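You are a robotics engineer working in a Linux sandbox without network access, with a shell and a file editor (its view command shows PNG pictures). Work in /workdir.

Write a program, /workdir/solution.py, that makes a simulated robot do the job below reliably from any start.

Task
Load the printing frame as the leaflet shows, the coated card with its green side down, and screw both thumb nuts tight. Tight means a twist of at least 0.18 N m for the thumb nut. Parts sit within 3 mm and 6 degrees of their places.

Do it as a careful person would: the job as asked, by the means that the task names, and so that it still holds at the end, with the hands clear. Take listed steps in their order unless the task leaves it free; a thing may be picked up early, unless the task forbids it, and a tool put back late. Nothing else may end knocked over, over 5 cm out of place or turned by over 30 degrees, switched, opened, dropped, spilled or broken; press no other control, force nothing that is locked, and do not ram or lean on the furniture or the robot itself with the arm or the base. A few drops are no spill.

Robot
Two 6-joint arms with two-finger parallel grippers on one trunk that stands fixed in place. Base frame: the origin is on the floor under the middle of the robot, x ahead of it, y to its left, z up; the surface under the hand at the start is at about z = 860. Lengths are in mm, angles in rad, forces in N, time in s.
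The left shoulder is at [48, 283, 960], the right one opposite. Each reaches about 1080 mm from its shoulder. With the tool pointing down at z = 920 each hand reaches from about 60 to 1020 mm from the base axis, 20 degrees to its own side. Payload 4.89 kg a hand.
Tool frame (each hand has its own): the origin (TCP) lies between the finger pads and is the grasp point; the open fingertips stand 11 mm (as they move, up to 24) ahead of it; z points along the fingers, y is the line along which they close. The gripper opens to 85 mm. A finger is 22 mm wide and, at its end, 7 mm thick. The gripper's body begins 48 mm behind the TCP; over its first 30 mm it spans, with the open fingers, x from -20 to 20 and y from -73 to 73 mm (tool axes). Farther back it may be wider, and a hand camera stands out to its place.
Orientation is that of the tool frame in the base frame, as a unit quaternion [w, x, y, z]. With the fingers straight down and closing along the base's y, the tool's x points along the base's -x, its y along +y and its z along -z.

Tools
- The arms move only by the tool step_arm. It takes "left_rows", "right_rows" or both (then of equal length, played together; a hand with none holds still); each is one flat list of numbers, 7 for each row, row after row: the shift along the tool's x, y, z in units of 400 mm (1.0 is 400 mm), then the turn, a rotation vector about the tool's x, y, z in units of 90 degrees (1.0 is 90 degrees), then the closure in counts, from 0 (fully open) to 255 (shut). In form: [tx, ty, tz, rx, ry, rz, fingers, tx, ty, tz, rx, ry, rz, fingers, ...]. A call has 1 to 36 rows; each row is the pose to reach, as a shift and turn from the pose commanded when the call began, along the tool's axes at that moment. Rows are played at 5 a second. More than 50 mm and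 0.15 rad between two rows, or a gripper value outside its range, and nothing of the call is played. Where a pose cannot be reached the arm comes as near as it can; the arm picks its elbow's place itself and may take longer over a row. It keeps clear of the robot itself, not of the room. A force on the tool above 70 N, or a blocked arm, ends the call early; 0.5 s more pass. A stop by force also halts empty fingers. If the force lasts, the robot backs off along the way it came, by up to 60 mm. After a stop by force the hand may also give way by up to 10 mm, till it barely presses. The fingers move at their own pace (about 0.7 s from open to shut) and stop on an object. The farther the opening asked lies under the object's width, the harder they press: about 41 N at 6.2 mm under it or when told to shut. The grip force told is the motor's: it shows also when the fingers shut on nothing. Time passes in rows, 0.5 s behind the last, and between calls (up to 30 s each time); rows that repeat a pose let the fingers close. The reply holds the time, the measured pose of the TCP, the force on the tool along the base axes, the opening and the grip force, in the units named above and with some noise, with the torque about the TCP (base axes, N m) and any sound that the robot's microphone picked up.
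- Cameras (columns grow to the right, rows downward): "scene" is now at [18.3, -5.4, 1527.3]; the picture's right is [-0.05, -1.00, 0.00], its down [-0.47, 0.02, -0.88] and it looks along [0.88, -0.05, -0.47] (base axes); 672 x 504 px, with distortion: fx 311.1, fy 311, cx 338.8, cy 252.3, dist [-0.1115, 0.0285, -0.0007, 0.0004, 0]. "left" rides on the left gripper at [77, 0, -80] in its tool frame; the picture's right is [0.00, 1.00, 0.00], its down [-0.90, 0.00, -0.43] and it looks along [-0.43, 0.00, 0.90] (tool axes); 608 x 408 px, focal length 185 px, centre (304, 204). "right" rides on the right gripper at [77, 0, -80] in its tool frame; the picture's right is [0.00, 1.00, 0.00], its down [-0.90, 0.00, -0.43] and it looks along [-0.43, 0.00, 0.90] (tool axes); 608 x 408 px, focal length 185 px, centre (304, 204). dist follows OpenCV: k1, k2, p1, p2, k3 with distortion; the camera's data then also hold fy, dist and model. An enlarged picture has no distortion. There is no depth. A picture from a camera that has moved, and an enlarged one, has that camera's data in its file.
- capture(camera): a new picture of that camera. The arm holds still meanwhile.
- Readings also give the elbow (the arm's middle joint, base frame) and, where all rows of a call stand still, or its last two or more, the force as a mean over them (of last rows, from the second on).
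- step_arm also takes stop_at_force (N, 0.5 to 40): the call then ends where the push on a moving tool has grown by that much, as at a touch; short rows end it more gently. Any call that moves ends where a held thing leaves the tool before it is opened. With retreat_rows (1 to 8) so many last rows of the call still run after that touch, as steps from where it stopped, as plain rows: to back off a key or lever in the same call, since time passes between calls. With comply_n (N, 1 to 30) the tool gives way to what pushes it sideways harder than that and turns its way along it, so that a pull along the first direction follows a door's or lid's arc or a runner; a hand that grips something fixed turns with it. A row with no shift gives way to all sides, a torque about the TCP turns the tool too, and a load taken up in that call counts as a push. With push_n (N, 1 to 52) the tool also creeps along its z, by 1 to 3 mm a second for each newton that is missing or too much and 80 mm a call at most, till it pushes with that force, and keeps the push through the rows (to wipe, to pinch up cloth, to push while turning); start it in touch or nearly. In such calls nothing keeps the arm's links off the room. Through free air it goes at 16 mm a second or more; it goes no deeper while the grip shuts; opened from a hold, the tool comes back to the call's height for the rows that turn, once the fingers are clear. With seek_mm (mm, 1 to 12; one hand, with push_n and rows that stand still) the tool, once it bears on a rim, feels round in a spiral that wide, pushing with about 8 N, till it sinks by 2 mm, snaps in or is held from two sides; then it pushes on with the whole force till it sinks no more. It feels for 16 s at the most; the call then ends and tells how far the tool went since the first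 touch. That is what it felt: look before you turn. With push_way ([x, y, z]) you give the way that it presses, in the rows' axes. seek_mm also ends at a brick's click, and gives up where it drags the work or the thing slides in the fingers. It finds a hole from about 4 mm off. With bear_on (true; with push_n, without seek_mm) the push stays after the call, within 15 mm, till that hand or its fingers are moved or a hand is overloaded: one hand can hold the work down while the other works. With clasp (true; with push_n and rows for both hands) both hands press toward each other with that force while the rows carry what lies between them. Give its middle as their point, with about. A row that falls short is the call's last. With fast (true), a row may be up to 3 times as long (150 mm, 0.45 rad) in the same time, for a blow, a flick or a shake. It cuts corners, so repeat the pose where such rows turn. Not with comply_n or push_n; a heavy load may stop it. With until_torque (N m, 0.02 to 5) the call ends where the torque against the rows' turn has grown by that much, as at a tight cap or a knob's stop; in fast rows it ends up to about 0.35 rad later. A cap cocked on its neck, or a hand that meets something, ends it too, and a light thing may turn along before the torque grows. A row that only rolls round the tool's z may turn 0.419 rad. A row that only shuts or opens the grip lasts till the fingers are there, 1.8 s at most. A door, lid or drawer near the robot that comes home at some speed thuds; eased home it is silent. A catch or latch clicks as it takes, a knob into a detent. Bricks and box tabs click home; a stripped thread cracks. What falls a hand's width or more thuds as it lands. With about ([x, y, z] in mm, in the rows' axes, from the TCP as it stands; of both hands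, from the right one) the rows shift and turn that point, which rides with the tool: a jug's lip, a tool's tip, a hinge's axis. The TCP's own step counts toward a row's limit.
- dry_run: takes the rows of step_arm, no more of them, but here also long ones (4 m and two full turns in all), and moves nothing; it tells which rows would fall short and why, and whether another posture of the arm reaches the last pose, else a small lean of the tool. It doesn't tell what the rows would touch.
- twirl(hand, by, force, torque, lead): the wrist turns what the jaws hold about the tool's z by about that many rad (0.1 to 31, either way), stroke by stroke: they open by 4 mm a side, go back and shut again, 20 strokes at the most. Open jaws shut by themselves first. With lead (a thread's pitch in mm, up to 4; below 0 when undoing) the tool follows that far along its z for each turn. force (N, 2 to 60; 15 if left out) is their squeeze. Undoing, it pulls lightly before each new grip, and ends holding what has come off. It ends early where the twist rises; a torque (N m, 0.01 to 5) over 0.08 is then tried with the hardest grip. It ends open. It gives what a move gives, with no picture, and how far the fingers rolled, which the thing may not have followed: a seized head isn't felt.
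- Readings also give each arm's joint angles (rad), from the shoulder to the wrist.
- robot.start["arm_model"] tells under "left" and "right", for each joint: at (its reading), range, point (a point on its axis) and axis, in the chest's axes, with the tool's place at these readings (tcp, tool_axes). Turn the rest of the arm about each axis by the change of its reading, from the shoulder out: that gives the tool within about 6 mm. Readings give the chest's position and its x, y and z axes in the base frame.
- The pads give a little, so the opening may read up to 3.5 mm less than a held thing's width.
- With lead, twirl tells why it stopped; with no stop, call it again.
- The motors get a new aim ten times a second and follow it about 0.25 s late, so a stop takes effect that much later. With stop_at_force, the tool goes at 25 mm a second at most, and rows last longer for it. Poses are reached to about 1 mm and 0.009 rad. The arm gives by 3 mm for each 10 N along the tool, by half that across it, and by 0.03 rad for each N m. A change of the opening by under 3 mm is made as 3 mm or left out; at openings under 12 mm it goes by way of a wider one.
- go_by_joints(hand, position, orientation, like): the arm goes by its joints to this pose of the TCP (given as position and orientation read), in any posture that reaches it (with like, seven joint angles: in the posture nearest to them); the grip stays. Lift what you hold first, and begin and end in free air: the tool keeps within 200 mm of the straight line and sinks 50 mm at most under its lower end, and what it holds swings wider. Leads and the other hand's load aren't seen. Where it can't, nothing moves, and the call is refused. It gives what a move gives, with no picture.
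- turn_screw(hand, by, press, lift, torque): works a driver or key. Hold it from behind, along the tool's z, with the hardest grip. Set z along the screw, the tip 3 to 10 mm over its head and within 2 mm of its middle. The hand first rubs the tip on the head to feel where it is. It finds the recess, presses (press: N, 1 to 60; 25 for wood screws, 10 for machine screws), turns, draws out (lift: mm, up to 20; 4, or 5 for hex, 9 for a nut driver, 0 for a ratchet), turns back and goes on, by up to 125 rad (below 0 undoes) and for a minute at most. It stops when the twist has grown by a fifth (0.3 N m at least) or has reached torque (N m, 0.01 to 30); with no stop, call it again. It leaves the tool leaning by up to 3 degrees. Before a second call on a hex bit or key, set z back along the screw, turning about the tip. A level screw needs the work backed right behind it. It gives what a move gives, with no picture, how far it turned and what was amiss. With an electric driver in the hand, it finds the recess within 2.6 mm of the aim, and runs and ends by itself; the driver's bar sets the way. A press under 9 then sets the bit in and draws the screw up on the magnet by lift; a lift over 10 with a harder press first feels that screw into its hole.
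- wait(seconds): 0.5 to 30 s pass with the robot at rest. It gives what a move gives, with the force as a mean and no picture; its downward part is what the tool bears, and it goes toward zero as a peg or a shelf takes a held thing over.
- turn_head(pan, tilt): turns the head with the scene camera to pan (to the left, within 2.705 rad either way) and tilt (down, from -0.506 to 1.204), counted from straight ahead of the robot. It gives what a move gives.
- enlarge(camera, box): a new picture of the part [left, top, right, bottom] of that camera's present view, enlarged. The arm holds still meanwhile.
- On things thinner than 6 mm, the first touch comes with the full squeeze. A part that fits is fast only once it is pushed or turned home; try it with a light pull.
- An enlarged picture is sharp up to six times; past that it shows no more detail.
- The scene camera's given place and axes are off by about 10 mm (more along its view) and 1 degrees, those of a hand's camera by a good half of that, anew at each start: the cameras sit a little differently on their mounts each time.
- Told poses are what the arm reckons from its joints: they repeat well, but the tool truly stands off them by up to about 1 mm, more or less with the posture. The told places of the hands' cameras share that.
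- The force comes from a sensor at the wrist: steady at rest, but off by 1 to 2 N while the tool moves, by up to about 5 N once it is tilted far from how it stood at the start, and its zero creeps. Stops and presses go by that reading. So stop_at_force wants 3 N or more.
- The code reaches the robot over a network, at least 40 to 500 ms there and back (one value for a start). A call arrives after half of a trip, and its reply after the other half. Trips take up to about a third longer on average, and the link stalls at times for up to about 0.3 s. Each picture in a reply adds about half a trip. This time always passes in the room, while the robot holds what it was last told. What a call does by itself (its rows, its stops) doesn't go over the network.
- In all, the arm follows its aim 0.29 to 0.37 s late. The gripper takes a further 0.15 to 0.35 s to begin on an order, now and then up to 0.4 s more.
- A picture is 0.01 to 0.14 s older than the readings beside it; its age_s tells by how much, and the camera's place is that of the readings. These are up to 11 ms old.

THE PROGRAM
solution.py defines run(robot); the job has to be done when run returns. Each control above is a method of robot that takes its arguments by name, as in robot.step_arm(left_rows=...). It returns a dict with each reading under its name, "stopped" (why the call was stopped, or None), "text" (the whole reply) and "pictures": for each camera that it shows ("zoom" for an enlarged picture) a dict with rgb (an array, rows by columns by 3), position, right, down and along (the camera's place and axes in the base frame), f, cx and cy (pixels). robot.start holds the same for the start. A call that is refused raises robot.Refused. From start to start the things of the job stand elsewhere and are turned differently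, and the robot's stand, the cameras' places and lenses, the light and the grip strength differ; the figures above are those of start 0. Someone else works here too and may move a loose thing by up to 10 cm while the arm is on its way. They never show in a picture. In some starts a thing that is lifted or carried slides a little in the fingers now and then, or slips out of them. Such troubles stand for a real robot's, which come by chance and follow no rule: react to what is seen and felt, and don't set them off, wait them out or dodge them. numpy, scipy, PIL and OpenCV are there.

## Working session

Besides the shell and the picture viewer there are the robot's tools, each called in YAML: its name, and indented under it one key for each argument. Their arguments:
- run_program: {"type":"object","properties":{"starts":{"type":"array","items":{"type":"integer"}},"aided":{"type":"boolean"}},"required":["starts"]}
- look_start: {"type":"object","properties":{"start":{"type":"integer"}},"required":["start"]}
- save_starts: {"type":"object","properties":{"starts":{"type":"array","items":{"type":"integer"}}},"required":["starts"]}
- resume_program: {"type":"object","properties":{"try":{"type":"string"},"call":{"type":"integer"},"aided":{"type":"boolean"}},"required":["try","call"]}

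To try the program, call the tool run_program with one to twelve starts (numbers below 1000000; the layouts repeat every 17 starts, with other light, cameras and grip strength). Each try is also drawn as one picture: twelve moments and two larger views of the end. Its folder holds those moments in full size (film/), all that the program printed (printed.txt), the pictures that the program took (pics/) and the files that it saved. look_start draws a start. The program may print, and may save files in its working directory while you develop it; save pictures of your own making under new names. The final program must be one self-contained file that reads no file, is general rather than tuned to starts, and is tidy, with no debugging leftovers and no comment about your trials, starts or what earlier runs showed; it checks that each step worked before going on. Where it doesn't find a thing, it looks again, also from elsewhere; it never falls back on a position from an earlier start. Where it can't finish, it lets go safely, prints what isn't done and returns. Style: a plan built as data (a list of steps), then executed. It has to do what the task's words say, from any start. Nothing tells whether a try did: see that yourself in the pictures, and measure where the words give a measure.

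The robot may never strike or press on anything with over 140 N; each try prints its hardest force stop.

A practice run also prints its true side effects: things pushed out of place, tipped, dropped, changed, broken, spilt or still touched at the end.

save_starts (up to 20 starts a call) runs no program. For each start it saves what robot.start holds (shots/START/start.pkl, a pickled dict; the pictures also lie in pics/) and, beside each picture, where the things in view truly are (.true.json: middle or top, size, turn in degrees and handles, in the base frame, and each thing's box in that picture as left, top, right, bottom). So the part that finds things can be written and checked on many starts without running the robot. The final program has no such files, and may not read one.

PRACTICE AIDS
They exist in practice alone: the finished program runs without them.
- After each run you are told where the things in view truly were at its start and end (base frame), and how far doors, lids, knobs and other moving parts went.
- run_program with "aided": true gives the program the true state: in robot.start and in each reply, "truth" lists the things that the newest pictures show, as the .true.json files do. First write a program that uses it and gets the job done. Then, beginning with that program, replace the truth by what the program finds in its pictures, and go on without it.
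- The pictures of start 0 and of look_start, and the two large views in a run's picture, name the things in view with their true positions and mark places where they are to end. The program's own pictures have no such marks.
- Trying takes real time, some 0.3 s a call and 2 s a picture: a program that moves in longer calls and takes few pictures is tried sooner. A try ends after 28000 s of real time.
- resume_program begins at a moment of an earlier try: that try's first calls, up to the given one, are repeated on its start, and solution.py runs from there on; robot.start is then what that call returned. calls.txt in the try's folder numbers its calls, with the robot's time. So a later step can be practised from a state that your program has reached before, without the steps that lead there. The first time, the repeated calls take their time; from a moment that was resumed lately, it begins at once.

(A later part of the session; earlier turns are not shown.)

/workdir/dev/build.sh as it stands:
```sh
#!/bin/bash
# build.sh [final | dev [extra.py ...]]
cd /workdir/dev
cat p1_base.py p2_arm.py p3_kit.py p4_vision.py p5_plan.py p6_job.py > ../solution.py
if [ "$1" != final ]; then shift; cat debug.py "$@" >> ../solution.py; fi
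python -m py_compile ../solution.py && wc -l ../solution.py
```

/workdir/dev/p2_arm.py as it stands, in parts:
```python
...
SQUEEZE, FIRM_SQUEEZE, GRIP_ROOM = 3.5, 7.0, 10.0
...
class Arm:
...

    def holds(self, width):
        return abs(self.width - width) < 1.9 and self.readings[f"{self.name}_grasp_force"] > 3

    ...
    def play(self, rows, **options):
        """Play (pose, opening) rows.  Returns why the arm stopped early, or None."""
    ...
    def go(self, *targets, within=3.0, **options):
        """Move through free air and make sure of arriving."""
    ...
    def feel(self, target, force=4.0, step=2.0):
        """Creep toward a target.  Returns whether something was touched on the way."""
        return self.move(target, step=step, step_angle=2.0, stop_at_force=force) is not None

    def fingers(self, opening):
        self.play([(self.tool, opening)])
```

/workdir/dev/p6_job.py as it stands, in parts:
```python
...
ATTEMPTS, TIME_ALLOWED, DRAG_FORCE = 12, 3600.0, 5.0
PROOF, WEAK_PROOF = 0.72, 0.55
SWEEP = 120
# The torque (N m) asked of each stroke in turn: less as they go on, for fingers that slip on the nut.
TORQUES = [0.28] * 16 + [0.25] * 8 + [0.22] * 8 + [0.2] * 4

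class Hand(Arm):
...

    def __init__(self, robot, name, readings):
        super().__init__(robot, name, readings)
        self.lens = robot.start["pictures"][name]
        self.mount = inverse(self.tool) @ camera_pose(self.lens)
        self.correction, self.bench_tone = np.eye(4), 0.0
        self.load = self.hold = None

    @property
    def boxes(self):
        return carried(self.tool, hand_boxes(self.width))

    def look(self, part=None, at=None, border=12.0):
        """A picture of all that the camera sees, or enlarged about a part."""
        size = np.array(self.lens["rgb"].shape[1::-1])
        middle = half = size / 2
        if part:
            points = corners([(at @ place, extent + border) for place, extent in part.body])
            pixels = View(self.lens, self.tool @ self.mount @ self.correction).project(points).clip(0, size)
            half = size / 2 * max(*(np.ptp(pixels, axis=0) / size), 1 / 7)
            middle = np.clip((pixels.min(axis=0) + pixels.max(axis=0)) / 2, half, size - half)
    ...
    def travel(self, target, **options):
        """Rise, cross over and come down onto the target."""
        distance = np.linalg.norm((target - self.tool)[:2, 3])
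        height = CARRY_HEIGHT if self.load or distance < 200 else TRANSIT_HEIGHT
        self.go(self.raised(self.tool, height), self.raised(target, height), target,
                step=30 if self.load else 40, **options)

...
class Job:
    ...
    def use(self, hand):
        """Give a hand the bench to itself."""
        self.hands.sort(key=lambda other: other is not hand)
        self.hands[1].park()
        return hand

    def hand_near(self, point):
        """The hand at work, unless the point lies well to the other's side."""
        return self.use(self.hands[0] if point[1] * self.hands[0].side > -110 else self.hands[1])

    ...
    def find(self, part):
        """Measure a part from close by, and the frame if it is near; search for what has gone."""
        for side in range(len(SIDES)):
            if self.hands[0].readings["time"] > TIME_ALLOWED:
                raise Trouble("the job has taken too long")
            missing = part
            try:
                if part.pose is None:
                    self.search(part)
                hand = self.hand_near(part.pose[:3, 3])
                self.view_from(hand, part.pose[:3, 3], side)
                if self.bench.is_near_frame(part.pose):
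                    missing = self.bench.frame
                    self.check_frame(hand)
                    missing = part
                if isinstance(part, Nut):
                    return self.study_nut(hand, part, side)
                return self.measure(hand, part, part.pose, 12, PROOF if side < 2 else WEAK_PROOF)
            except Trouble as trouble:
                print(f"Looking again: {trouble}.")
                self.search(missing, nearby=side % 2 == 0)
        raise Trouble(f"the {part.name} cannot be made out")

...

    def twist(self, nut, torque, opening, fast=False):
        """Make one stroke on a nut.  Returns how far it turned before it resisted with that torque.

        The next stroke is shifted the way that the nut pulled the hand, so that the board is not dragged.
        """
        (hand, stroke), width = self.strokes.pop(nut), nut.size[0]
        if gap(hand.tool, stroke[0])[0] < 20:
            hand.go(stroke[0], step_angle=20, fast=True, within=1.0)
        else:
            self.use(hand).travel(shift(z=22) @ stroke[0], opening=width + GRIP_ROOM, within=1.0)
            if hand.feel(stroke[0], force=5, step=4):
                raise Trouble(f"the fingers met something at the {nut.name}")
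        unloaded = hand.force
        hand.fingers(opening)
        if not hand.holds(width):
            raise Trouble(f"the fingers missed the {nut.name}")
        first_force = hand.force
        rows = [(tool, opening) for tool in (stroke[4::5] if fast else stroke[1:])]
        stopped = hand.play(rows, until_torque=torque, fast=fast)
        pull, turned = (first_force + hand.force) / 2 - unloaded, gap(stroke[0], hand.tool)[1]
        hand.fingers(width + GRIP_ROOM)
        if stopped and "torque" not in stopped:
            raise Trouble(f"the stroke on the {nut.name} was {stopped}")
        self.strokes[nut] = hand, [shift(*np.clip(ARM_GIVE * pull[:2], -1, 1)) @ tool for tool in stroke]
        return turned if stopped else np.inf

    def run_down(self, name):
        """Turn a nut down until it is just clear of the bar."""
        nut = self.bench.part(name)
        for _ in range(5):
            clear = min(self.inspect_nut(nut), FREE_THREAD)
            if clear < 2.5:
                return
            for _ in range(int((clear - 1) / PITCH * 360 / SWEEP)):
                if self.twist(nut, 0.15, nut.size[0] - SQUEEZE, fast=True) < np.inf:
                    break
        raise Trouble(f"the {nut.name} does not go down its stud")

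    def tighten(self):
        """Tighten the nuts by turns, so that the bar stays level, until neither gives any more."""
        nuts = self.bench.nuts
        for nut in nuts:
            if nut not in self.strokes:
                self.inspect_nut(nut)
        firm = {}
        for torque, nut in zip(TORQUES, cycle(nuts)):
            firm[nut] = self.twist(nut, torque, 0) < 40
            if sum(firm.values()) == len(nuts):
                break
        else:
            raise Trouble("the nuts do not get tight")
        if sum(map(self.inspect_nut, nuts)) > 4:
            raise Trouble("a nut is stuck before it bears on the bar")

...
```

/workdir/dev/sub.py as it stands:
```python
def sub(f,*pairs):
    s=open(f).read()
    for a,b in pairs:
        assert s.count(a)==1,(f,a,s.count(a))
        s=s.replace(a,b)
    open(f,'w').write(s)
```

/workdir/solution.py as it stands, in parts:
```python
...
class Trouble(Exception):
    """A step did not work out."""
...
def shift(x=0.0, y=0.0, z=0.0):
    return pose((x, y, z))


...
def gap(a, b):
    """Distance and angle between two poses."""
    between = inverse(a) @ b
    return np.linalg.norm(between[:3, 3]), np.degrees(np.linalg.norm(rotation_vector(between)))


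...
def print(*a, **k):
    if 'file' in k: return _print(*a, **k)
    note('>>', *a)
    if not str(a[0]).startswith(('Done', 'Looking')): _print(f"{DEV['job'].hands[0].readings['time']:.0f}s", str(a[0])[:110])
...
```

```bash
cd /workdir/dev; python - <<'E'
from sub import sub
sub('p2_arm.py',('''    def holds(self, width):''','''    @property
    def moment(self):
        return np.array(self.readings[f"{self.name}_moment"])

    def holds(self, width):'''))
sub('p6_job.py',
('''SWEEP = 120
''','''SWEEP, TIGHT = 120, 0.18
'''),
('''    def hand_near(self, point):''','''    def mind_time(self):
        if self.hands[0].readings["time"] > TIME_ALLOWED:
            raise Trouble("the job has taken too long")

    def hand_near(self, point):'''),
('''            if self.hands[0].readings["time"] > TIME_ALLOWED:
                raise Trouble("the job has taken too long")
            missing = part
''','''            self.mind_time()
            missing = part
'''),
('''    def twist(self, nut, torque, opening, fast=False):
        """Make one stroke on a nut.  Returns how far it turned before it resisted with that torque.

        The next stroke is shifted the way that the nut pulled the hand, so that the board is not dragged.
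        """
        (hand, stroke), width = self.strokes.pop(nut), nut.size[0]
        if gap(hand.tool, stroke[0])[0] < 20:
            hand.go(stroke[0], step_angle=20, fast=True, within=1.0)
        else:
            self.use(hand).travel(shift(z=22) @ stroke[0], opening=width + GRIP_ROOM, within=1.0)
            if hand.feel(stroke[0], force=5, step=4):
                raise Trouble(f"the fingers met something at the {nut.name}")
        unloaded = hand.force
        hand.fingers(opening)
        if not hand.holds(width):
            raise Trouble(f"the fingers missed the {nut.name}")
        first_force = hand.force
''','''    def seize_nut(self, nut, opening):
        """Close on a nut at the start of its stroke.  Returns the hand, the stroke and the wrist's loads before."""
        self.mind_time()
        hand, stroke = self.strokes.pop(nut)
        if gap(hand.tool, stroke[0])[0] < 20:
            hand.go(stroke[0], step_angle=20, fast=True, within=1.0)
        else:
            self.use(hand).travel(shift(z=22) @ stroke[0], opening=nut.size[0] + GRIP_ROOM, within=1.0)
            if hand.feel(stroke[0], force=5, step=4):
                raise Trouble(f"the fingers met something at the {nut.name}")
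        force, moment = hand.force, hand.moment
        hand.fingers(opening)
        if not hand.holds(nut.size[0]):
            raise Trouble(f"the fingers missed the {nut.name}")
        return hand, stroke, force, moment

    def twist(self, nut, torque, opening, fast=False):
        """Make one stroke on a nut.  Returns how far it turned before it resisted with that torque.

        The next stroke is shifted the way that the nut pulled the hand, so that the board is not dragged.
        """
        hand, stroke, unloaded, _ = self.seize_nut(nut, opening)
        first_force = hand.force
'''),
('''        hand.fingers(width + GRIP_ROOM)
        if stopped and "torque"''','''        hand.fingers(nut.size[0] + GRIP_ROOM)
        if stopped and "torque"'''),
('''    def run_down(self, name):''','''    def prove_tight(self, nut):
        """Wind the hand up on a nut in small steps and read the twist that the nut bears at rest."""
        hand, stroke, _, unloaded = self.seize_nut(nut, 0)
        borne = 0.0
        for tool in stroke[2:15:2]:
            stopped = hand.play([(tool, 0)])
            borne = max(borne, (hand.moment - unloaded)[2])
            if stopped or borne > 1.3 * TIGHT:
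                break
        hand.fingers(nut.size[0] + GRIP_ROOM)
        self.strokes[nut] = hand, stroke
        print(f"The {nut.name} bears a twist of {borne:.2f} N m.")
        if borne < 1.1 * TIGHT:
            raise Trouble(f"the {nut.name} is not surely tight")

    def run_down(self, name):'''),
('''        if sum(map(self.inspect_nut, nuts)) > 4:''','''        for nut in nuts:
            self.prove_tight(nut)
        if sum(map(self.inspect_nut, nuts)) > 4:'''),
('''SWEEP, TIGHT = 120, 0.18
''','''SWEEP = 120
TIGHT = 0.18  # N m
'''))
E
./build.sh final; awk 'length>120' ../solution.py; cp ../solution.py final_033.py
```

```text
1575 ../solution.py
```

run_program:
  starts: [210,211,212,213]
  aided: false

```text
start 210: the program ran to its end; ended at 1171 s after 586 calls; force stops 0; side effects: none; picture: runs/033_start210/film.png
truly, at the start (base frame, mm): glass pane middle [835.0, 275.0, 879.0], turned -90.0 degrees; fern negative middle [730.0, 160.0, 879.0], turned -90.0 degrees; coated card middle [730.0, 275.0, 879.0], turned -90.0 degrees; felt pad middle [730.0, -235.0, 879.0], turned -90.0 degrees; pressure back middle [730.0, -115.0, 881.0], turned -90.0 degrees; pressure bar middle [840.0, -140.0, 880.0], turned -90.0 degrees; thumb nut middle [892.0, -288.0, 875.0], turned -83.0 degrees; thumb nut middle [880.0, -223.0, 875.0], turned -14.0 degrees; yellow t-shirt middle [742.0, 470.0, 892.0], its own corners (two of the hem, then the upper outer ends) [[686.0, 432.0, 861.0], [726.0, 453.0, 861.0], [822.0, 422.0, 865.0], [703.0, 561.0, 861.0]], the middle of its top edge [818.0, 517.0, 869.0], 23% lying open; paint rag middle [756.0, -408.0, 861.0], its own corners [[836.0, -480.0, 861.0], [828.0, -332.0, 863.0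], [681.0, -338.0, 863.0], [689.0, -485.0, 862.0]], 100% lying open
truly, at the end (base frame, mm): glass pane middle [825.0, 31.0, 873.0], turned -91.0 degrees; fern negative middle [825.0, 30.0, 876.0], turned -90.0 degrees; coated card middle [825.0, 31.0, 878.0], turned -90.0 degrees; felt pad middle [825.0, 30.0, 881.0], turned -90.0 degrees; pressure back middle [824.0, 30.0, 886.0], turned -91.0 degrees; pressure bar middle [824.0, 30.0, 891.0], turned -91.0 degrees; thumb nut middle [826.0, 87.0, 900.0], turned 0.0 degrees; thumb nut middle [825.0, -25.0, 900.0], turned -16.0 degrees; blue fern tea towel middle [561.0, -664.0, 880.0], its own corners [[445.0, -751.0, 863.0], [589.0, -709.0, 861.0], [690.0, -633.0, 874.0], [495.0, -630.0, 861.0]], 30% lying open; yellow t-shirt middle [742.0, 470.0, 892.0], its own corners (two of the hem, then the upper outer ends) [[686.0, 432.0, 861.0], [726.0, 453.0, 861.0], [822.0, 422.0, 865.0], [703.0, 561.0, 861.0]], the middle of its top edge [818.0, 517.0, 869.0], 23% lying open; paint rag middle [756.0, -408.0, 861.0], its own corners [[836.0, -480.0, 861.0], [828.0, -332.0, 863.0], [681.0, -338.0, 863.0], [689.0, -485.0, 862.0]], 100% lying open
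truly, parts that move: painting bench top left drawer slides from 0 (shut) to 601 (open) mm: 0 at the start, 0 to 0 on the way, 0 at the end; ultrasonic run key slides from 0 (shut) to 4 (open) mm: -0 at the start, -0 to -0 on the way, -0 at the end; painting bench top right drawer slides from 0 (shut) to 601 (open) mm: 0 at the start, 0 to 0 on the way, 0 at the end; painting bench bottom right drawer slides from 0 (shut) to 601 (open) mm: 0 at the start, 0 to 0 on the way, 0 at the end; painting bench bottom left drawer slides from 0 (shut) to 601 (open) mm: 0 at the start, 0 to 0 on the way, 0 at the end
Done: find the frame and the parts.
Setback: the left hand did not arrive: stopped in row 8 (left hand): the held thing left the tool; the commanded pose is now the measured one.
Looking again: the outline of the glass pane does not fit.
Setback: the left hand did not arrive: stopped in row 6 (left hand): the held thing left the tool; the commanded pose is now the measured one.
Looking again: the outline of the glass pane does not fit.
Done: lay in the glass pane.
Done: lay in the negative.
Done: lay in the coated card, green side down.
Done: lay in the felt pad.
Done: lay in the pressure back.
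Done: put the pressure bar over the studs.
Done: set the first nut on a stud.
Done: run the first nut down.
Done: set the second nut on a stud.
Looking again: the outline of the frame does not fit.
Done: run the second nut down.
The first nut bears a twist of 0.25 N m.
The second nut bears a twist of 0.27 N m.
Done: tighten both nuts.
Done: take the hands clear.

start 211: the program ran to its end; ended at 1125 s after 535 calls; force stops 0; side effects: none; picture: runs/033_start211/film.png
truly, at the start (base frame, mm): glass pane middle [835.0, 275.0, 879.0], turned -90.0 degrees; fern negative middle [730.0, 160.0, 879.0], turned -90.0 degrees; coated card middle [730.0, 275.0, 879.0], turned -90.0 degrees; felt pad middle [730.0, -235.0, 879.0], turned -90.0 degrees; pressure back middle [730.0, -115.0, 881.0], turned -90.0 degrees; pressure bar middle [840.0, -140.0, 880.0], turned -90.0 degrees; thumb nut middle [909.0, -57.0, 870.0], turned -106.0 degrees; thumb nut middle [914.0, -195.0, 867.0], turned 88.0 degrees; yellow t-shirt middle [742.0, 470.0, 892.0], its own corners (two of the hem, then the upper outer ends) [[686.0, 432.0, 861.0], [726.0, 453.0, 861.0], [822.0, 422.0, 865.0], [703.0, 561.0, 861.0]], the middle of its top edge [818.0, 517.0, 869.0], 23% lying open; airbrush colour cup middle [880.0, 410.0, 876.0], turned 90.0 degrees
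truly, at the end (base frame, mm): glass pane middle [825.0, 30.0, 873.0], turned -91.0 degrees; fern negative middle [825.0, 30.0, 876.0], turned -90.0 degrees; coated card middle [825.0, 31.0, 878.0], turned -90.0 degrees; felt pad middle [825.0, 31.0, 881.0], turned -90.0 degrees; pressure back middle [825.0, 31.0, 885.0], turned -90.0 degrees; pressure bar middle [826.0, 30.0, 890.0], turned -90.0 degrees; thumb nut middle [825.0, 87.0, 899.0], turned -124.0 degrees; thumb nut middle [824.0, -25.0, 899.0], turned 91.0 degrees; blue fern tea towel middle [561.0, -664.0, 880.0], its own corners [[445.0, -751.0, 863.0], [589.0, -709.0, 861.0], [690.0, -633.0, 874.0], [495.0, -630.0, 861.0]], 30% lying open; yellow t-shirt middle [742.0, 470.0, 892.0], its own corners (two of the hem, then the upper outer ends) [[686.0, 432.0, 861.0], [726.0, 453.0, 861.0], [822.0, 422.0, 865.0], [703.0, 561.0, 861.0]], the middle of its top edge [818.0, 517.0, 869.0], 23% lying open; paint rag middle [756.0, -408.0, 861.0], its own corners [[836.0, -480.0, 861.0], [828.0, -332.0, 863.0], [681.0, -338.0, 863.0], [689.0, -485.0, 862.0]], 100% lying open
truly, parts that move: ultrasonic run key slides from 0 (shut) to 4 (open) mm: -0 at the start, -0 to -0 on the way, -0 at the end; painting bench top left drawer slides from 0 (shut) to 601 (open) mm: 0 at the start, 0 to 0 on the way, 0 at the end; painting bench top right drawer slides from 0 (shut) to 601 (open) mm: 0 at the start, 0 to 0 on the way, 0 at the end; painting bench bottom right drawer slides from 0 (shut) to 601 (open) mm: 0 at the start, 0 to 0 on the way, 0 at the end; painting bench bottom left drawer slides from 0 (shut) to 601 (open) mm: 0 at the start, 0 to 0 on the way, 0 at the end
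Done: find the frame and the parts.
Done: lay in the glass pane.
Done: lay in the negative.
Done: lay in the coated card, green side down.
Done: lay in the felt pad.
Done: lay in the pressure back.
Done: put the pressure bar over the studs.
Looking again: a nut is too much hidden.
Looking again: a nut is too much hidden.
Looking again: a nut is too much hidden.
Done: set the first nut on a stud.
Done: run the first nut down.
Done: set the second nut on a stud.
Done: run the second nut down.
The first nut bears a twist of 0.29 N m.
The second nut bears a twist of 0.25 N m.
Done: tighten both nuts.
Done: take the hands clear.

start 212: the program ran to its end; ended at 1080 s after 492 calls; force stops 0; side effects: none; picture: runs/033_start212/film.png
truly, at the start (base frame, mm): glass pane middle [885.0, 325.0, 879.0], turned -90.0 degrees; fern negative middle [780.0, 210.0, 879.0], turned -90.0 degrees; coated card middle [780.0, 325.0, 879.0], turned -90.0 degrees; felt pad middle [780.0, -185.0, 879.0], turned -90.0 degrees; pressure back middle [780.0, -65.0, 881.0], turned -90.0 degrees; pressure bar middle [890.0, -90.0, 880.0], turned -90.0 degrees; thumb nut middle [778.0, 45.0, 875.0], turned -144.0 degrees; thumb nut middle [697.0, -141.0, 873.0], turned 96.0 degrees; paint rag middle [806.0, -358.0, 861.0], its own corners [[886.0, -430.0, 861.0], [878.0, -282.0, 863.0], [731.0, -288.0, 863.0], [739.0, -435.0, 862.0]], 100% lying open
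truly, at the end (base frame, mm): glass pane middle [875.0, 80.0, 873.0], turned -90.0 degrees; fern negative middle [874.0, 80.0, 876.0], turned -91.0 degrees; coated card middle [875.0, 80.0, 878.0], turned -91.0 degrees; felt pad middle [875.0, 80.0, 881.0], turned -90.0 degrees; pressure back middle [875.0, 80.0, 885.0], turned -90.0 degrees; pressure bar middle [876.0, 80.0, 890.0], turned -91.0 degrees; thumb nut middle [874.0, 24.0, 899.0], turned 167.0 degrees; thumb nut middle [875.0, 136.0, 899.0], turned 67.0 degrees; blue fern tea towel middle [611.0, -614.0, 880.0], its own corners [[495.0, -701.0, 863.0], [639.0, -659.0, 861.0], [740.0, -583.0, 874.0], [545.0, -580.0, 861.0]], 30% lying open; yellow t-shirt middle [792.0, 520.0, 892.0], its own corners (two of the hem, then the upper outer ends) [[736.0, 482.0, 861.0], [776.0, 503.0, 861.0], [872.0, 472.0, 865.0], [753.0, 611.0, 861.0]], the middle of its top edge [868.0, 567.0, 869.0], 23% lying open
truly, parts that move: painting bench top left drawer slides from 0 (shut) to 601 (open) mm: 0 at the start, 0 to 0 on the way, 0 at the end; ultrasonic run key slides from 0 (shut) to 4 (open) mm: -0 at the start, -0 to -0 on the way, -0 at the end; painting bench bottom left drawer slides from 0 (shut) to 601 (open) mm: 0 at the start, 0 to 0 on the way, 0 at the end; painting bench top right drawer slides from 0 (shut) to 601 (open) mm: 0 at the start, 0 to 0 on the way, 0 at the end; painting bench bottom right drawer slides from 0 (shut) to 601 (open) mm: 0 at the start, 0 to 0 on the way, 0 at the end
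Done: find the frame and the parts.
Done: lay in the glass pane.
Done: lay in the negative.
Done: lay in the coated card, green side down.
Done: lay in the felt pad.
Done: lay in the pressure back.
Done: put the pressure bar over the studs.
Done: set the first nut on a stud.
Done: run the first nut down.
Done: set the second nut on a stud.
Done: run the second nut down.
The first nut bears a twist of 0.31 N m.
The second nut bears a twist of 0.29 N m.
Done: tighten both nuts.
Done: take the hands clear.

start 213: the program ran to its end; ended at 1006 s after 522 calls; force stops 0; side effects: none; picture: runs/033_start213/film.png
truly, at the start (base frame, mm): glass pane middle [835.0, 175.0, 879.0], turned -90.0 degrees; fern negative middle [730.0, 60.0, 879.0], turned -90.0 degrees; coated card middle [730.0, 175.0, 879.0], turned -90.0 degrees; felt pad middle [730.0, -335.0, 879.0], turned -90.0 degrees; pressure back middle [730.0, -215.0, 881.0], turned -90.0 degrees; pressure bar middle [840.0, -240.0, 880.0], turned -90.0 degrees; thumb nut middle [743.0, -93.0, 875.0], turned -2.0 degrees; thumb nut middle [887.0, -194.0, 875.0], turned -84.0 degrees; yellow t-shirt middle [741.0, 370.0, 892.0], its own corners (two of the hem, then the upper outer ends) [[686.0, 332.0, 861.0], [725.0, 354.0, 861.0], [822.0, 322.0, 865.0], [703.0, 461.0, 861.0]], the middle of its top edge [818.0, 417.0, 869.0], 23% lying open; printing frame parts board middle [780.0, -80.0, 869.0], turned -90.0 degrees; paint rag middle [757.0, -507.0, 861.0], its own corners [[837.0, -579.0, 861.0], [828.0, -432.0, 863.0], [681.0, -437.0, 863.0], [690.0, -585.0, 862.0]], 100% lying open; printing frame middle [825.0, -70.0, 887.0], turned -90.0 degrees; rinsing jar middle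 [990.0, -370.0, 910.0], turned 90.0 degrees; painting bench top right drawer middle [777.0, -380.0, 730.0], slid to 0.0 (shut 0.0, open 601.0); airbrush colour cup middle [880.0, 310.0, 876.0], turned 90.0 degrees
truly, at the end (base frame, mm): glass pane middle [825.0, -70.0, 873.0], turned -90.0 degrees; fern negative middle [825.0, -70.0, 876.0], turned -91.0 degrees; coated card middle [825.0, -70.0, 878.0], turned -91.0 degrees; felt pad middle [824.0, -70.0, 881.0], turned -91.0 degrees; pressure back middle [824.0, -70.0, 885.0], turned -91.0 degrees; pressure bar middle [824.0, -71.0, 890.0], turned -91.0 degrees; thumb nut middle [826.0, -14.0, 899.0], turned 96.0 degrees; thumb nut middle [824.0, -126.0, 899.0], turned -94.0 degrees; yellow t-shirt middle [741.0, 370.0, 892.0], its own corners (two of the hem, then the upper outer ends) [[686.0, 332.0, 861.0], [725.0, 354.0, 861.0], [822.0, 322.0, 865.0], [703.0, 461.0, 861.0]], the middle of its top edge [818.0, 417.0, 869.0], 23% lying open; paint rag middle [757.0, -507.0, 861.0], its own corners [[837.0, -579.0, 861.0], [828.0, -432.0, 863.0], [681.0, -437.0, 863.0], [690.0, -585.0, 862.0]], 100% lying open
truly, parts that move: painting bench top right drawer slides from 0 (shut) to 601 (open) mm: 0 at the start, 0 to 0 on the way, 0 at the end; ultrasonic run key slides from 0 (shut) to 4 (open) mm: -0 at the start, -0 to -0 on the way, -0 at the end; painting bench top left drawer slides from 0 (shut) to 601 (open) mm: 0 at the start, 0 to 0 on the way, 0 at the end; painting bench bottom right drawer slides from 0 (shut) to 601 (open) mm: 0 at the start, 0 to 0 on the way, 0 at the end; painting bench bottom left drawer slides from 0 (shut) to 601 (open) mm: 0 at the start, 0 to 0 on the way, 0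 at the end
Done: find the frame and the parts.
Done: lay in the glass pane.
Done: lay in the negative.
Done: lay in the coated card, green side down.
Done: lay in the felt pad.
Done: lay in the pressure back.
Done: put the pressure bar over the studs.
Done: set the first nut on a stud.
Done: run the first nut down.
Done: set the second nut on a stud.
Done: run the second nut down.
The first nut bears a twist of 0.34 N m.
The second nut bears a twist of 0.33 N m.
Done: tighten both nuts.
Done: take the hands clear.
```

```bash
cmp /workdir/solution.py /workdir/dev/final_033.py && echo same
```

```text
same
```

run_program:
  starts: [214,215,216,217,218,219,220,221]
  aided: false

```text
start 214: the program ran to its end; ended at 1255 s after 531 calls; force stops 0; side effects: none; picture: runs/034_start214/film.png
truly, at the start (base frame, mm): glass pane middle [885.0, 275.0, 879.0], turned -90.0 degrees; fern negative middle [780.0, 160.0, 879.0], turned -90.0 degrees; coated card middle [780.0, 275.0, 879.0], turned -90.0 degrees; felt pad middle [780.0, -235.0, 879.0], turned -90.0 degrees; pressure back middle [780.0, -115.0, 881.0], turned -90.0 degrees; pressure bar middle [890.0, -140.0, 880.0], turned -90.0 degrees; thumb nut middle [786.0, -27.0, 875.0], turned 57.0 degrees; thumb nut middle [940.0, -111.0, 875.0], turned 84.0 degrees; yellow t-shirt middle [792.0, 470.0, 892.0], its own corners (two of the hem, then the upper outer ends) [[736.0, 432.0, 861.0], [776.0, 453.0, 861.0], [872.0, 422.0, 865.0], [753.0, 561.0, 861.0]], the middle of its top edge [868.0, 517.0, 869.0], 23% lying open; airbrush colour cup middle [930.0, 410.0, 876.0], turned 90.0 degrees; airbrush colour cup middle [930.0, 470.0, 876.0], turned 90.0 degrees
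truly, at the end (base frame, mm): glass pane middle [875.0, 30.0, 873.0], turned -91.0 degrees; fern negative middle [876.0, 30.0, 876.0], turned -91.0 degrees; coated card middle [876.0, 30.0, 878.0], turned -90.0 degrees; felt pad middle [876.0, 30.0, 881.0], turned -91.0 degrees; pressure back middle [876.0, 30.0, 885.0], turned -90.0 degrees; pressure bar middle [875.0, 29.0, 890.0], turned -90.0 degrees; thumb nut middle [875.0, -26.0, 899.0], turned -129.0 degrees; thumb nut middle [876.0, 86.0, 899.0], turned 141.0 degrees; blue fern tea towel middle [611.0, -664.0, 880.0], its own corners [[495.0, -751.0, 863.0], [639.0, -709.0, 861.0], [740.0, -633.0, 874.0], [545.0, -630.0, 861.0]], 30% lying open; yellow t-shirt middle [792.0, 470.0, 892.0], its own corners (two of the hem, then the upper outer ends) [[736.0, 432.0, 861.0], [776.0, 453.0, 861.0], [872.0, 422.0, 865.0], [753.0, 561.0, 861.0]], the middle of its top edge [868.0, 517.0, 869.0], 23% lying open
truly, parts that move: painting bench top left drawer slides from 0 (shut) to 601 (open) mm: 0 at the start, 0 to 0 on the way, 0 at the end; ultrasonic run key slides from 0 (shut) to 4 (open) mm: -0 at the start, -0 to -0 on the way, -0 at the end; painting bench top right drawer slides from 0 (shut) to 601 (open) mm: 0 at the start, 0 to 0 on the way, 0 at the end; painting bench bottom right drawer slides from 0 (shut) to 601 (open) mm: 0 at the start, 0 to 0 on the way, 0 at the end; painting bench bottom left drawer slides from 0 (shut) to 601 (open) mm: 0 at the start, 0 to 0 on the way, 0 at the end
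Done: find the frame and the parts.
Done: lay in the glass pane.
Done: lay in the negative.
Done: lay in the coated card, green side down.
Done: lay in the felt pad.
Done: lay in the pressure back.
Done: put the pressure bar over the studs.
Done: set the first nut on a stud.
Done: run the first nut down.
Done: set the second nut on a stud.
Done: run the second nut down.
The first nut bears a twist of 0.28 N m.
The second nut bears a twist of 0.39 N m.
Done: tighten both nuts.
Done: take the hands clear.

start 215: the program ran to its end; ended at 1051 s after 515 calls; force stops 0; side effects: none; picture: runs/034_start215/film.png
truly, at the start (base frame, mm): glass pane middle [885.0, 225.0, 879.0], turned -90.0 degrees; fern negative middle [780.0, 110.0, 879.0], turned -90.0 degrees; coated card middle [780.0, 225.0, 879.0], turned -90.0 degrees; felt pad middle [780.0, -285.0, 879.0], turned -90.0 degrees; pressure back middle [780.0, -165.0, 881.0], turned -90.0 degrees; pressure bar middle [890.0, -190.0, 880.0], turned -90.0 degrees; thumb nut middle [703.0, -271.0, 871.0], turned 112.0 degrees; thumb nut middle [717.0, -360.0, 873.0], turned -1.0 degrees; yellow t-shirt middle [792.0, 420.0, 892.0], its own corners (two of the hem, then the upper outer ends) [[736.0, 382.0, 861.0], [776.0, 403.0, 861.0], [872.0, 372.0, 865.0], [753.0, 511.0, 861.0]], the middle of its top edge [868.0, 467.0, 869.0], 23% lying open
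truly, at the end (base frame, mm): glass pane middle [875.0, -20.0, 873.0], turned -91.0 degrees; fern negative middle [875.0, -20.0, 876.0], turned -90.0 degrees; coated card middle [875.0, -20.0, 878.0], turned -91.0 degrees; felt pad middle [875.0, -21.0, 881.0], turned -90.0 degrees; pressure back middle [875.0, -20.0, 885.0], turned -91.0 degrees; pressure bar middle [874.0, -20.0, 890.0], turned -91.0 degrees; thumb nut middle [876.0, 36.0, 899.0], turned 84.0 degrees; thumb nut middle [875.0, -76.0, 900.0], turned 46.0 degrees; yellow t-shirt middle [792.0, 420.0, 892.0], its own corners (two of the hem, then the upper outer ends) [[736.0, 382.0, 861.0], [776.0, 403.0, 861.0], [872.0, 372.0, 865.0], [753.0, 511.0, 861.0]], the middle of its top edge [868.0, 467.0, 869.0], 23% lying open; blue fern tea towel middle [611.0, -714.0, 880.0], its own corners [[495.0, -801.0, 863.0], [639.0, -759.0, 861.0], [740.0, -683.0, 874.0], [545.0, -680.0, 861.0]], 30% lying open
truly, parts that move: painting bench top left drawer slides from 0 (shut) to 601 (open) mm: 0 at the start, 0 to 0 on the way, 0 at the end; ultrasonic run key slides from 0 (shut) to 4 (open) mm: -0 at the start, -0 to -0 on the way, -0 at the end; painting bench top right drawer slides from 0 (shut) to 601 (open) mm: 0 at the start, 0 to 0 on the way, 0 at the end; painting bench bottom right drawer slides from 0 (shut) to 601 (open) mm: 0 at the start, 0 to 0 on the way, 0 at the end; painting bench bottom left drawer slides from 0 (shut) to 601 (open) mm: 0 at the start, 0 to 0 on the way, 0 at the end
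Done: find the frame and the parts.
Done: lay in the glass pane.
Done: lay in the negative.
Done: lay in the coated card, green side down.
Done: lay in the felt pad.
Done: lay in the pressure back.
Done: put the pressure bar over the studs.
Done: set the first nut on a stud.
Done: run the first nut down.
Done: set the second nut on a stud.
Done: run the second nut down.
The first nut bears a twist of 0.25 N m.
The second nut bears a twist of 0.34 N m.
Done: tighten both nuts.
Done: take the hands clear.

start 216: the program ran to its end; ended at 1359 s after 613 calls; force stops 0; side effects: none; picture: runs/034_start216/film.png
truly, at the start (base frame, mm): glass pane middle [835.0, 275.0, 879.0], turned -90.0 degrees; fern negative middle [730.0, 160.0, 879.0], turned -90.0 degrees; coated card middle [730.0, 275.0, 879.0], turned -90.0 degrees; felt pad middle [730.0, -235.0, 879.0], turned -90.0 degrees; pressure back middle [730.0, -115.0, 881.0], turned -90.0 degrees; pressure bar middle [840.0, -140.0, 880.0], turned -90.0 degrees; thumb nut middle [689.0, -29.0, 875.0], turned 131.0 degrees; thumb nut middle [645.0, -295.0, 867.0], turned 52.0 degrees; yellow t-shirt middle [742.0, 470.0, 892.0], its own corners (two of the hem, then the upper outer ends) [[686.0, 432.0, 861.0], [726.0, 453.0, 861.0], [822.0, 422.0, 865.0], [703.0, 561.0, 861.0]], the middle of its top edge [818.0, 517.0, 869.0], 23% lying open
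truly, at the end (base frame, mm): glass pane middle [825.0, 30.0, 873.0], turned -90.0 degrees; fern negative middle [825.0, 30.0, 876.0], turned -90.0 degrees; coated card middle [825.0, 30.0, 878.0], turned -91.0 degrees; felt pad middle [825.0, 30.0, 881.0], turned -91.0 degrees; pressure back middle [824.0, 30.0, 885.0], turned -91.0 degrees; pressure bar middle [824.0, 30.0, 890.0], turned -91.0 degrees; thumb nut middle [824.0, -26.0, 899.0], turned -143.0 degrees; thumb nut middle [825.0, 86.0, 899.0], turned -48.0 degrees; blue fern tea towel middle [561.0, -664.0, 880.0], its own corners [[445.0, -751.0, 863.0], [589.0, -709.0, 861.0], [690.0, -633.0, 874.0], [495.0, -630.0, 861.0]], 30% lying open; yellow t-shirt middle [742.0, 470.0, 892.0], its own corners (two of the hem, then the upper outer ends) [[686.0, 432.0, 861.0], [726.0, 453.0, 861.0], [822.0, 422.0, 865.0], [703.0, 561.0, 861.0]], the middle of its top edge [818.0, 517.0, 869.0], 23% lying open; paint rag middle [756.0, -408.0, 861.0], its own corners [[836.0, -480.0, 861.0], [828.0, -332.0, 863.0], [681.0, -338.0, 863.0], [689.0, -485.0, 862.0]], 100% lying open
truly, parts that move: ultrasonic run key slides from 0 (shut) to 4 (open) mm: -0 at the start, -0 to -0 on the way, -0 at the end; painting bench top left drawer slides from 0 (shut) to 601 (open) mm: 0 at the start, 0 to 0 on the way, 0 at the end; painting bench top right drawer slides from 0 (shut) to 601 (open) mm: 0 at the start, 0 to 0 on the way, 0 at the end; painting bench bottom right drawer slides from 0 (shut) to 601 (open) mm: 0 at the start, 0 to 0 on the way, 0 at the end; painting bench bottom left drawer slides from 0 (shut) to 601 (open) mm: 0 at the start, 0 to 0 on the way, 0 at the end
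Done: find the frame and the parts.
Setback: the left hand did not arrive: stopped in row 6 (left hand): the held thing left the tool; the commanded pose is now the measured one.
Looking again: the glass pane is not where it was.
Done: lay in the glass pane.
Done: lay in the negative.
Done: lay in the coated card, green side down.
Done: lay in the felt pad.
Done: lay in the pressure back.
Done: put the pressure bar over the studs.
Done: set the first nut on a stud.
Done: run the first nut down.
Setback: the right hand did not arrive: stopped in row 11 (right hand): the held thing left the tool; the commanded pose is now the measured one.
Looking again: a nut is not where it was.
Done: set the second nut on a stud.
Done: run the second nut down.
The first nut bears a twist of 0.25 N m.
The second nut bears a twist of 0.34 N m.
Done: tighten both nuts.
Done: take the hands clear.

start 217: the program ran to its end; ended at 3708 s after 819 calls; force stops 0; side effects: none; picture: runs/034_start217/film.png
truly, at the start (base frame, mm): glass pane middle [885.0, 225.0, 879.0], turned -90.0 degrees; fern negative middle [780.0, 110.0, 879.0], turned -90.0 degrees; coated card middle [780.0, 225.0, 879.0], turned -90.0 degrees; felt pad middle [780.0, -285.0, 879.0], turned -90.0 degrees; pressure back middle [780.0, -165.0, 881.0], turned -90.0 degrees; pressure bar middle [890.0, -190.0, 880.0], turned -90.0 degrees; thumb nut middle [835.0, -263.0, 875.0], turned -6.0 degrees; thumb nut middle [844.0, -313.0, 875.0], turned 34.0 degrees
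truly, at the end (base frame, mm): glass pane middle [875.0, -20.0, 873.0], turned -89.0 degrees; fern negative middle [875.0, -20.0, 876.0], turned -90.0 degrees; coated card middle [875.0, -21.0, 878.0], turned -90.0 degrees; felt pad middle [759.0, -21.0, 869.0], turned -90.0 degrees; pressure back middle [780.0, -165.0, 881.0], turned -90.0 degrees; pressure bar middle [890.0, -190.0, 880.0], turned -90.0 degrees; thumb nut middle [835.0, -263.0, 875.0], turned -6.0 degrees; thumb nut middle [844.0, -313.0, 875.0], turned 34.0 degrees; yellow t-shirt middle [792.0, 420.0, 892.0], its own corners (two of the hem, then the upper outer ends) [[736.0, 382.0, 861.0], [776.0, 403.0, 861.0], [872.0, 372.0, 865.0], [753.0, 511.0, 861.0]], the middle of its top edge [868.0, 467.0, 869.0], 23% lying open; blue fern tea towel middle [611.0, -714.0, 880.0], its own corners [[495.0, -801.0, 863.0], [639.0, -759.0, 861.0], [740.0, -683.0, 874.0], [545.0, -680.0, 861.0]], 30% lying open
truly, parts that move: painting bench top left drawer slides from 0 (shut) to 601 (open) mm: 0 at the start, 0 to 0 on the way, 0 at the end; ultrasonic run key slides from 0 (shut) to 4 (open) mm: -0 at the start, -0 to -0 on the way, -0 at the end; painting bench bottom left drawer slides from 0 (shut) to 601 (open) mm: 0 at the start, 0 to 0 on the way, 0 at the end; painting bench top right drawer slides from 0 (shut) to 601 (open) mm: 0 at the start, 0 to 0 on the way, 0 at the end; painting bench bottom right drawer slides from 0 (shut) to 601 (open) mm: 0 at the start, 0 to 0 on the way, 0 at the end
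Done: find the frame and the parts.
Done: lay in the glass pane.
Done: lay in the negative.
Done: lay in the coated card, green side down.
Setback: the felt pad is still not in its place.
Setback: the felt pad is still not in its place.
Setback: the felt pad is still not in its place.
Setback: the felt pad is still not in its place.
Setback: the fingers missed the felt pad.
Setback: the felt pad is still not in its place.
Setback: the felt pad is still not in its place.
Setback: the job has taken too long.
Setback: the job has taken too long.
Setback: the job has taken too long.
Setback: the job has taken too long.
Setback: the job has taken too long.
Not done: lay in the felt pad; lay in the pressure back; put the pressure bar over the studs; set the first nut on a stud; run the first nut down; set the second nut on a stud; run the second nut down; tighten both nuts; take the hands clear.

start 218: the program ran to its end; ended at 1430 s after 599 calls; force stops 0; side effects: none; picture: runs/034_start218/film.png
truly, at the start (base frame, mm): glass pane middle [835.0, 225.0, 879.0], turned -90.0 degrees; fern negative middle [730.0, 110.0, 879.0], turned -90.0 degrees; coated card middle [730.0, 225.0, 879.0], turned -90.0 degrees; felt pad middle [730.0, -285.0, 879.0], turned -90.0 degrees; pressure back middle [730.0, -165.0, 881.0], turned -90.0 degrees; pressure bar middle [840.0, -190.0, 880.0], turned -90.0 degrees; thumb nut middle [870.0, -351.0, 868.0], turned -180.0 degrees; thumb nut middle [892.0, -218.0, 875.0], turned -81.0 degrees; paint rag middle [757.0, -457.0, 861.0], its own corners [[837.0, -529.0, 861.0], [828.0, -382.0, 863.0], [681.0, -387.0, 863.0], [690.0, -535.0, 862.0]], 100% lying open; glass muller middle [830.0, -600.0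, 910.0], turned 90.0 degrees; painting bench top right drawer middle [777.0, -330.0, 730.0], slid to 0.0 (shut 0.0, open 601.0); yellow t-shirt middle [741.0, 420.0, 892.0], its own corners (two of the hem, then the upper outer ends) [[686.0, 382.0, 861.0], [725.0, 404.0, 861.0], [822.0, 372.0, 865.0], [703.0, 511.0, 861.0]], the middle of its top edge [818.0, 467.0, 869.0], 23% lying open; printing frame parts board middle [780.0, -30.0, 869.0], turned -90.0 degrees
truly, at the end (base frame, mm): glass pane middle [826.0, -20.0, 873.0], turned -90.0 degrees; fern negative middle [826.0, -20.0, 876.0], turned -91.0 degrees; coated card middle [825.0, -20.0, 878.0], turned -91.0 degrees; felt pad middle [825.0, -20.0, 881.0], turned -91.0 degrees; pressure back middle [825.0, -19.0, 885.0], turned -91.0 degrees; pressure bar middle [825.0, -20.0, 890.0], turned -91.0 degrees; thumb nut middle [826.0, 36.0, 899.0], turned 25.0 degrees; thumb nut middle [825.0, -76.0, 899.0], turned -74.0 degrees; yellow t-shirt middle [741.0, 420.0, 892.0], its own corners (two of the hem, then the upper outer ends) [[686.0, 382.0, 861.0], [725.0, 404.0, 861.0], [822.0, 372.0, 865.0], [703.0, 511.0, 861.0]], the middle of its top edge [818.0, 467.0, 869.0], 23% lying open; paint rag middle [757.0, -457.0, 861.0], its own corners [[837.0, -529.0, 861.0], [828.0, -382.0, 863.0], [681.0, -387.0, 863.0], [690.0, -535.0, 862.0]], 100% lying open; blue fern tea towel middle [561.0, -714.0, 880.0], its own corners [[446.0, -801.0, 863.0], [590.0, -759.0, 861.0], [690.0, -683.0, 874.0], [495.0, -680.0, 861.0]], 30% lying open
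truly, parts that move: painting bench top right drawer slides from 0 (shut) to 601 (open) mm: 0 at the start, 0 to 0 on the way, 0 at the end; ultrasonic run key slides from 0 (shut) to 4 (open) mm: -0 at the start, -0 to -0 on the way, -0 at the end; painting bench top left drawer slides from 0 (shut) to 601 (open) mm: 0 at the start, 0 to 0 on the way, 0 at the end; painting bench bottom right drawer slides from 0 (shut) to 601 (open) mm: 0 at the start, 0 to 0 on the way, 0 at the end; painting bench bottom left drawer slides from 0 (shut) to 601 (open) mm: 0 at the start, 0 to 0 on the way, 0 at the end
Done: find the frame and the parts.
Done: lay in the glass pane.
Done: lay in the negative.
Done: lay in the coated card, green side down.
Done: lay in the felt pad.
Done: lay in the pressure back.
Setback: the right hand did not arrive: stopped in row 8 (right hand): the held thing left the tool; the commanded pose is now the measured one.
Looking again: the outline of the pressure bar does not fit.
Done: put the pressure bar over the studs.
Done: set the first nut on a stud.
Done: run the first nut down.
Setback: the right hand did not arrive: stopped in row 8 (right hand): the held thing left the tool; the commanded pose is now the measured one.
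Looking again: a nut is not where it was.
Done: set the second nut on a stud.
Done: run the second nut down.
The first nut bears a twist of 0.24 N m.
The second nut bears a twist of 0.21 N m.
Done: tighten both nuts.
Done: take the hands clear.

start 219: the program ran to its end; ended at 1181 s after 527 calls; force stops 0; side effects: none; picture: runs/034_start219/film.png
truly, at the start (base frame, mm): glass pane middle [835.0, 175.0, 879.0], turned -90.0 degrees; fern negative middle [730.0, 60.0, 879.0], turned -90.0 degrees; coated card middle [730.0, 175.0, 879.0], turned -90.0 degrees; felt pad middle [730.0, -335.0, 879.0], turned -90.0 degrees; pressure back middle [730.0, -215.0, 881.0], turned -90.0 degrees; pressure bar middle [840.0, -240.0, 880.0], turned -90.0 degrees; thumb nut middle [913.0, -225.0, 873.0], turned -90.0 degrees; thumb nut middle [889.0, -404.0, 873.0], turned -179.0 degrees; printing frame parts board middle [780.0, -80.0, 869.0], turned -90.0 degrees
truly, at the end (base frame, mm): glass pane middle [824.0, -68.0, 873.0], turned -90.0 degrees; fern negative middle [825.0, -68.0, 876.0], turned -90.0 degrees; coated card middle [825.0, -68.0, 878.0], turned -90.0 degrees; felt pad middle [824.0, -68.0, 881.0], turned -90.0 degrees; pressure back middle [824.0, -68.0, 885.0], turned -90.0 degrees; pressure bar middle [823.0, -68.0, 890.0], turned -90.0 degrees; thumb nut middle [824.0, -12.0, 899.0], turned -129.0 degrees; thumb nut middle [824.0, -124.0, 899.0], turned -134.0 degrees; yellow t-shirt middle [742.0, 370.0, 892.0], its own corners (two of the hem, then the upper outer ends) [[686.0, 332.0, 861.0], [726.0, 353.0, 861.0], [822.0, 322.0, 865.0], [703.0, 461.0, 861.0]], the middle of its top edge [818.0,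 417.0, 869.0], 23% lying open; paint rag middle [756.0, -508.0, 861.0], its own corners [[836.0, -580.0, 861.0], [828.0, -432.0, 863.0], [681.0, -438.0, 863.0], [689.0, -585.0, 862.0]], 100% lying open
truly, parts that move: ultrasonic run key slides from 0 (shut) to 4 (open) mm: -0 at the start, -0 to -0 on the way, -0 at the end; painting bench top left drawer slides from 0 (shut) to 601 (open) mm: 0 at the start, 0 to 0 on the way, 0 at the end; painting bench top right drawer slides from 0 (shut) to 601 (open) mm: 0 at the start, 0 to 0 on the way, 0 at the end; painting bench bottom right drawer slides from 0 (shut) to 601 (open) mm: 0 at the start, 0 to 0 on the way, 0 at the end; painting bench bottom left drawer slides from 0 (shut) to 601 (open) mm: 0 at the start, 0 to 0 on the way, 0 at the end
Done: find the frame and the parts.
Done: lay in the glass pane.
Setback: the right hand did not arrive: stopped in row 10 (right hand): the held thing left the tool; the commanded pose is now the measured one.
Done: lay in the negative.
Done: lay in the coated card, green side down.
Done: lay in the felt pad.
Done: lay in the pressure back.
Done: put the pressure bar over the studs.
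Done: set the first nut on a stud.
Done: run the first nut down.
Done: set the second nut on a stud.
Done: run the second nut down.
The first nut bears a twist of 0.20 N m.
The second nut bears a twist of 0.21 N m.
Done: tighten both nuts.
Done: take the hands clear.

start 220: the program ran to its end; ended at 1131 s after 495 calls; force stops 0; side effects: none; picture: runs/034_start220/film.png
truly, at the start (base frame, mm): glass pane middle [835.0, 175.0, 879.0], turned -90.0 degrees; fern negative middle [730.0, 60.0, 879.0], turned -90.0 degrees; coated card middle [730.0, 175.0, 879.0], turned -90.0 degrees; felt pad middle [730.0, -335.0, 879.0], turned -90.0 degrees; pressure back middle [730.0, -215.0, 881.0], turned -90.0 degrees; pressure bar middle [840.0, -240.0, 880.0], turned -90.0 degrees; thumb nut middle [888.0, -358.0, 875.0], turned -9.0 degrees; thumb nut middle [885.0, -433.0, 867.0], turned 18.0 degrees; printing frame parts board middle [780.0, -80.0, 869.0], turned -90.0 degrees; printing frame middle [825.0, -70.0, 887.0], turned -90.0 degrees; paint rag middle [756.0, -508.0, 861.0], its own corners [[836.0, -580.0, 861.0], [828.0, -432.0, 863.0], [681.0, -438.0, 863.0], [689.0, -585.0, 862.0]], 100% lying open; yellow t-shirt middle [742.0, 370.0, 892.0], its own corners (two of the hem, then the upper outer ends) [[686.0, 332.0, 861.0], [726.0, 353.0, 861.0], [822.0, 322.0, 865.0], [703.0, 461.0, 861.0]], the middle of its top edge [818.0, 417.0, 869.0], 23% lying open
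truly, at the end (base frame, mm): glass pane middle [825.0, -71.0, 873.0], turned -91.0 degrees; fern negative middle [825.0, -70.0, 876.0], turned -91.0 degrees; coated card middle [824.0, -70.0, 878.0], turned -91.0 degrees; felt pad middle [824.0, -70.0, 881.0], turned -91.0 degrees; pressure back middle [824.0, -70.0, 885.0], turned -91.0 degrees; pressure bar middle [824.0, -70.0, 890.0], turned -91.0 degrees; thumb nut middle [824.0, -126.0, 899.0], turned -8.0 degrees; thumb nut middle [826.0, -14.0, 899.0], turned 36.0 degrees; yellow t-shirt middle [742.0, 370.0, 892.0], its own corners (two of the hem, then the upper outer ends) [[686.0, 332.0, 861.0], [726.0, 353.0, 861.0], [822.0, 322.0, 865.0], [703.0, 461.0, 861.0]], the middle of its top edge [818.0, 417.0, 869.0], 23% lying open; paint rag middle [756.0, -508.0, 861.0], its own corners [[836.0, -580.0, 861.0], [828.0, -432.0, 863.0], [681.0, -438.0, 863.0], [689.0, -585.0, 862.0]], 100% lying open
truly, parts that move: ultrasonic run key slides from 0 (shut) to 4 (open) mm: -0 at the start, -0 to -0 on the way, -0 at the end; painting bench top left drawer slides from 0 (shut) to 601 (open) mm: 0 at the start, 0 to 0 on the way, 0 at the end; painting bench top right drawer slides from 0 (shut) to 601 (open) mm: 0 at the start, 0 to 0 on the way, 0 at the end; painting bench bottom right drawer slides from 0 (shut) to 601 (open) mm: 0 at the start, 0 to 0 on the way, 0 at the end; painting bench bottom left drawer slides from 0 (shut) to 601 (open) mm: 0 at the start, 0 to 0 on the way, 0 at the end
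Done: find the frame and the parts.
Done: lay in the glass pane.
Done: lay in the negative.
Done: lay in the coated card, green side down.
Done: lay in the felt pad.
Done: lay in the pressure back.
Done: put the pressure bar over the studs.
Done: set the first nut on a stud.
Done: run the first nut down.
Done: set the second nut on a stud.
Done: run the second nut down.
The first nut bears a twist of 0.29 N m.
The second nut bears a twist of 0.28 N m.
Done: tighten both nuts.
Done: take the hands clear.

start 221: the program ran to its end; ended at 1172 s after 516 calls; force stops 0; side effects: none; picture: runs/034_start221/film.png
truly, at the start (base frame, mm): glass pane middle [885.0, 225.0, 879.0], turned -90.0 degrees; fern negative middle [780.0, 110.0, 879.0], turned -90.0 degrees; coated card middle [780.0, 225.0, 879.0], turned -90.0 degrees; felt pad middle [780.0, -285.0, 879.0], turned -90.0 degrees; pressure back middle [780.0, -165.0, 881.0], turned -90.0 degrees; pressure bar middle [890.0, -190.0, 880.0], turned -90.0 degrees; thumb nut middle [839.0, -231.0, 875.0], turned -97.0 degrees; thumb nut middle [725.0, -331.0, 875.0], turned 1.0 degrees; yellow t-shirt middle [792.0, 420.0, 892.0], its own corners (two of the hem, then the upper outer ends) [[736.0, 382.0, 861.0], [776.0, 403.0, 861.0], [872.0, 372.0, 865.0], [753.0, 511.0, 861.0]], the middle of its top edge [868.0, 467.0, 869.0], 23% lying open
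truly, at the end (base frame, mm): glass pane middle [874.0, -20.0, 873.0], turned -91.0 degrees; fern negative middle [874.0, -19.0, 876.0], turned -91.0 degrees; coated card middle [874.0, -19.0, 878.0], turned -91.0 degrees; felt pad middle [874.0, -20.0, 881.0], turned -91.0 degrees; pressure back middle [874.0, -20.0, 886.0], turned -91.0 degrees; pressure bar middle [874.0, -21.0, 891.0], turned -92.0 degrees; thumb nut middle [875.0, 36.0, 900.0], turned -9.0 degrees; thumb nut middle [874.0, -76.0, 900.0], turned -179.0 degrees; yellow t-shirt middle [792.0, 420.0, 892.0], its own corners (two of the hem, then the upper outer ends) [[736.0, 382.0, 861.0], [776.0, 403.0, 861.0], [872.0, 372.0, 865.0], [753.0, 511.0, 861.0]], the middle of its top edge [868.0, 467.0, 869.0], 23% lying open; blue fern tea towel middle [611.0, -714.0, 880.0], its own corners [[495.0, -801.0, 863.0], [639.0, -759.0, 861.0], [740.0, -683.0, 874.0], [545.0, -680.0, 861.0]], 30% lying open
truly, parts that move: painting bench top left drawer slides from 0 (shut) to 601 (open) mm: 0 at the start, 0 to 0 on the way, 0 at the end; ultrasonic run key slides from 0 (shut) to 4 (open) mm: -0 at the start, -0 to -0 on the way, -0 at the end; painting bench top right drawer slides from 0 (shut) to 601 (open) mm: 0 at the start, 0 to 0 on the way, 0 at the end; painting bench bottom right drawer slides from 0 (shut) to 601 (open) mm: 0 at the start, 0 to 0 on the way, 0 at the end; painting bench bottom left drawer slides from 0 (shut) to 601 (open) mm: 0 at the start, 0 to 0 on the way, 0 at the end
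Done: find the frame and the parts.
Done: lay in the glass pane.
Done: lay in the negative.
Done: lay in the coated card, green side down.
Done: lay in the felt pad.
Done: lay in the pressure back.
Done: put the pressure bar over the studs.
Done: set the first nut on a stud.
Done: run the first nut down.
Done: set the second nut on a stud.
Done: run the second nut down.
The first nut bears a twist of 0.28 N m.
The second nut bears a twist of 0.28 N m.
Done: tighten both nuts.
Done: take the hands clear.
```

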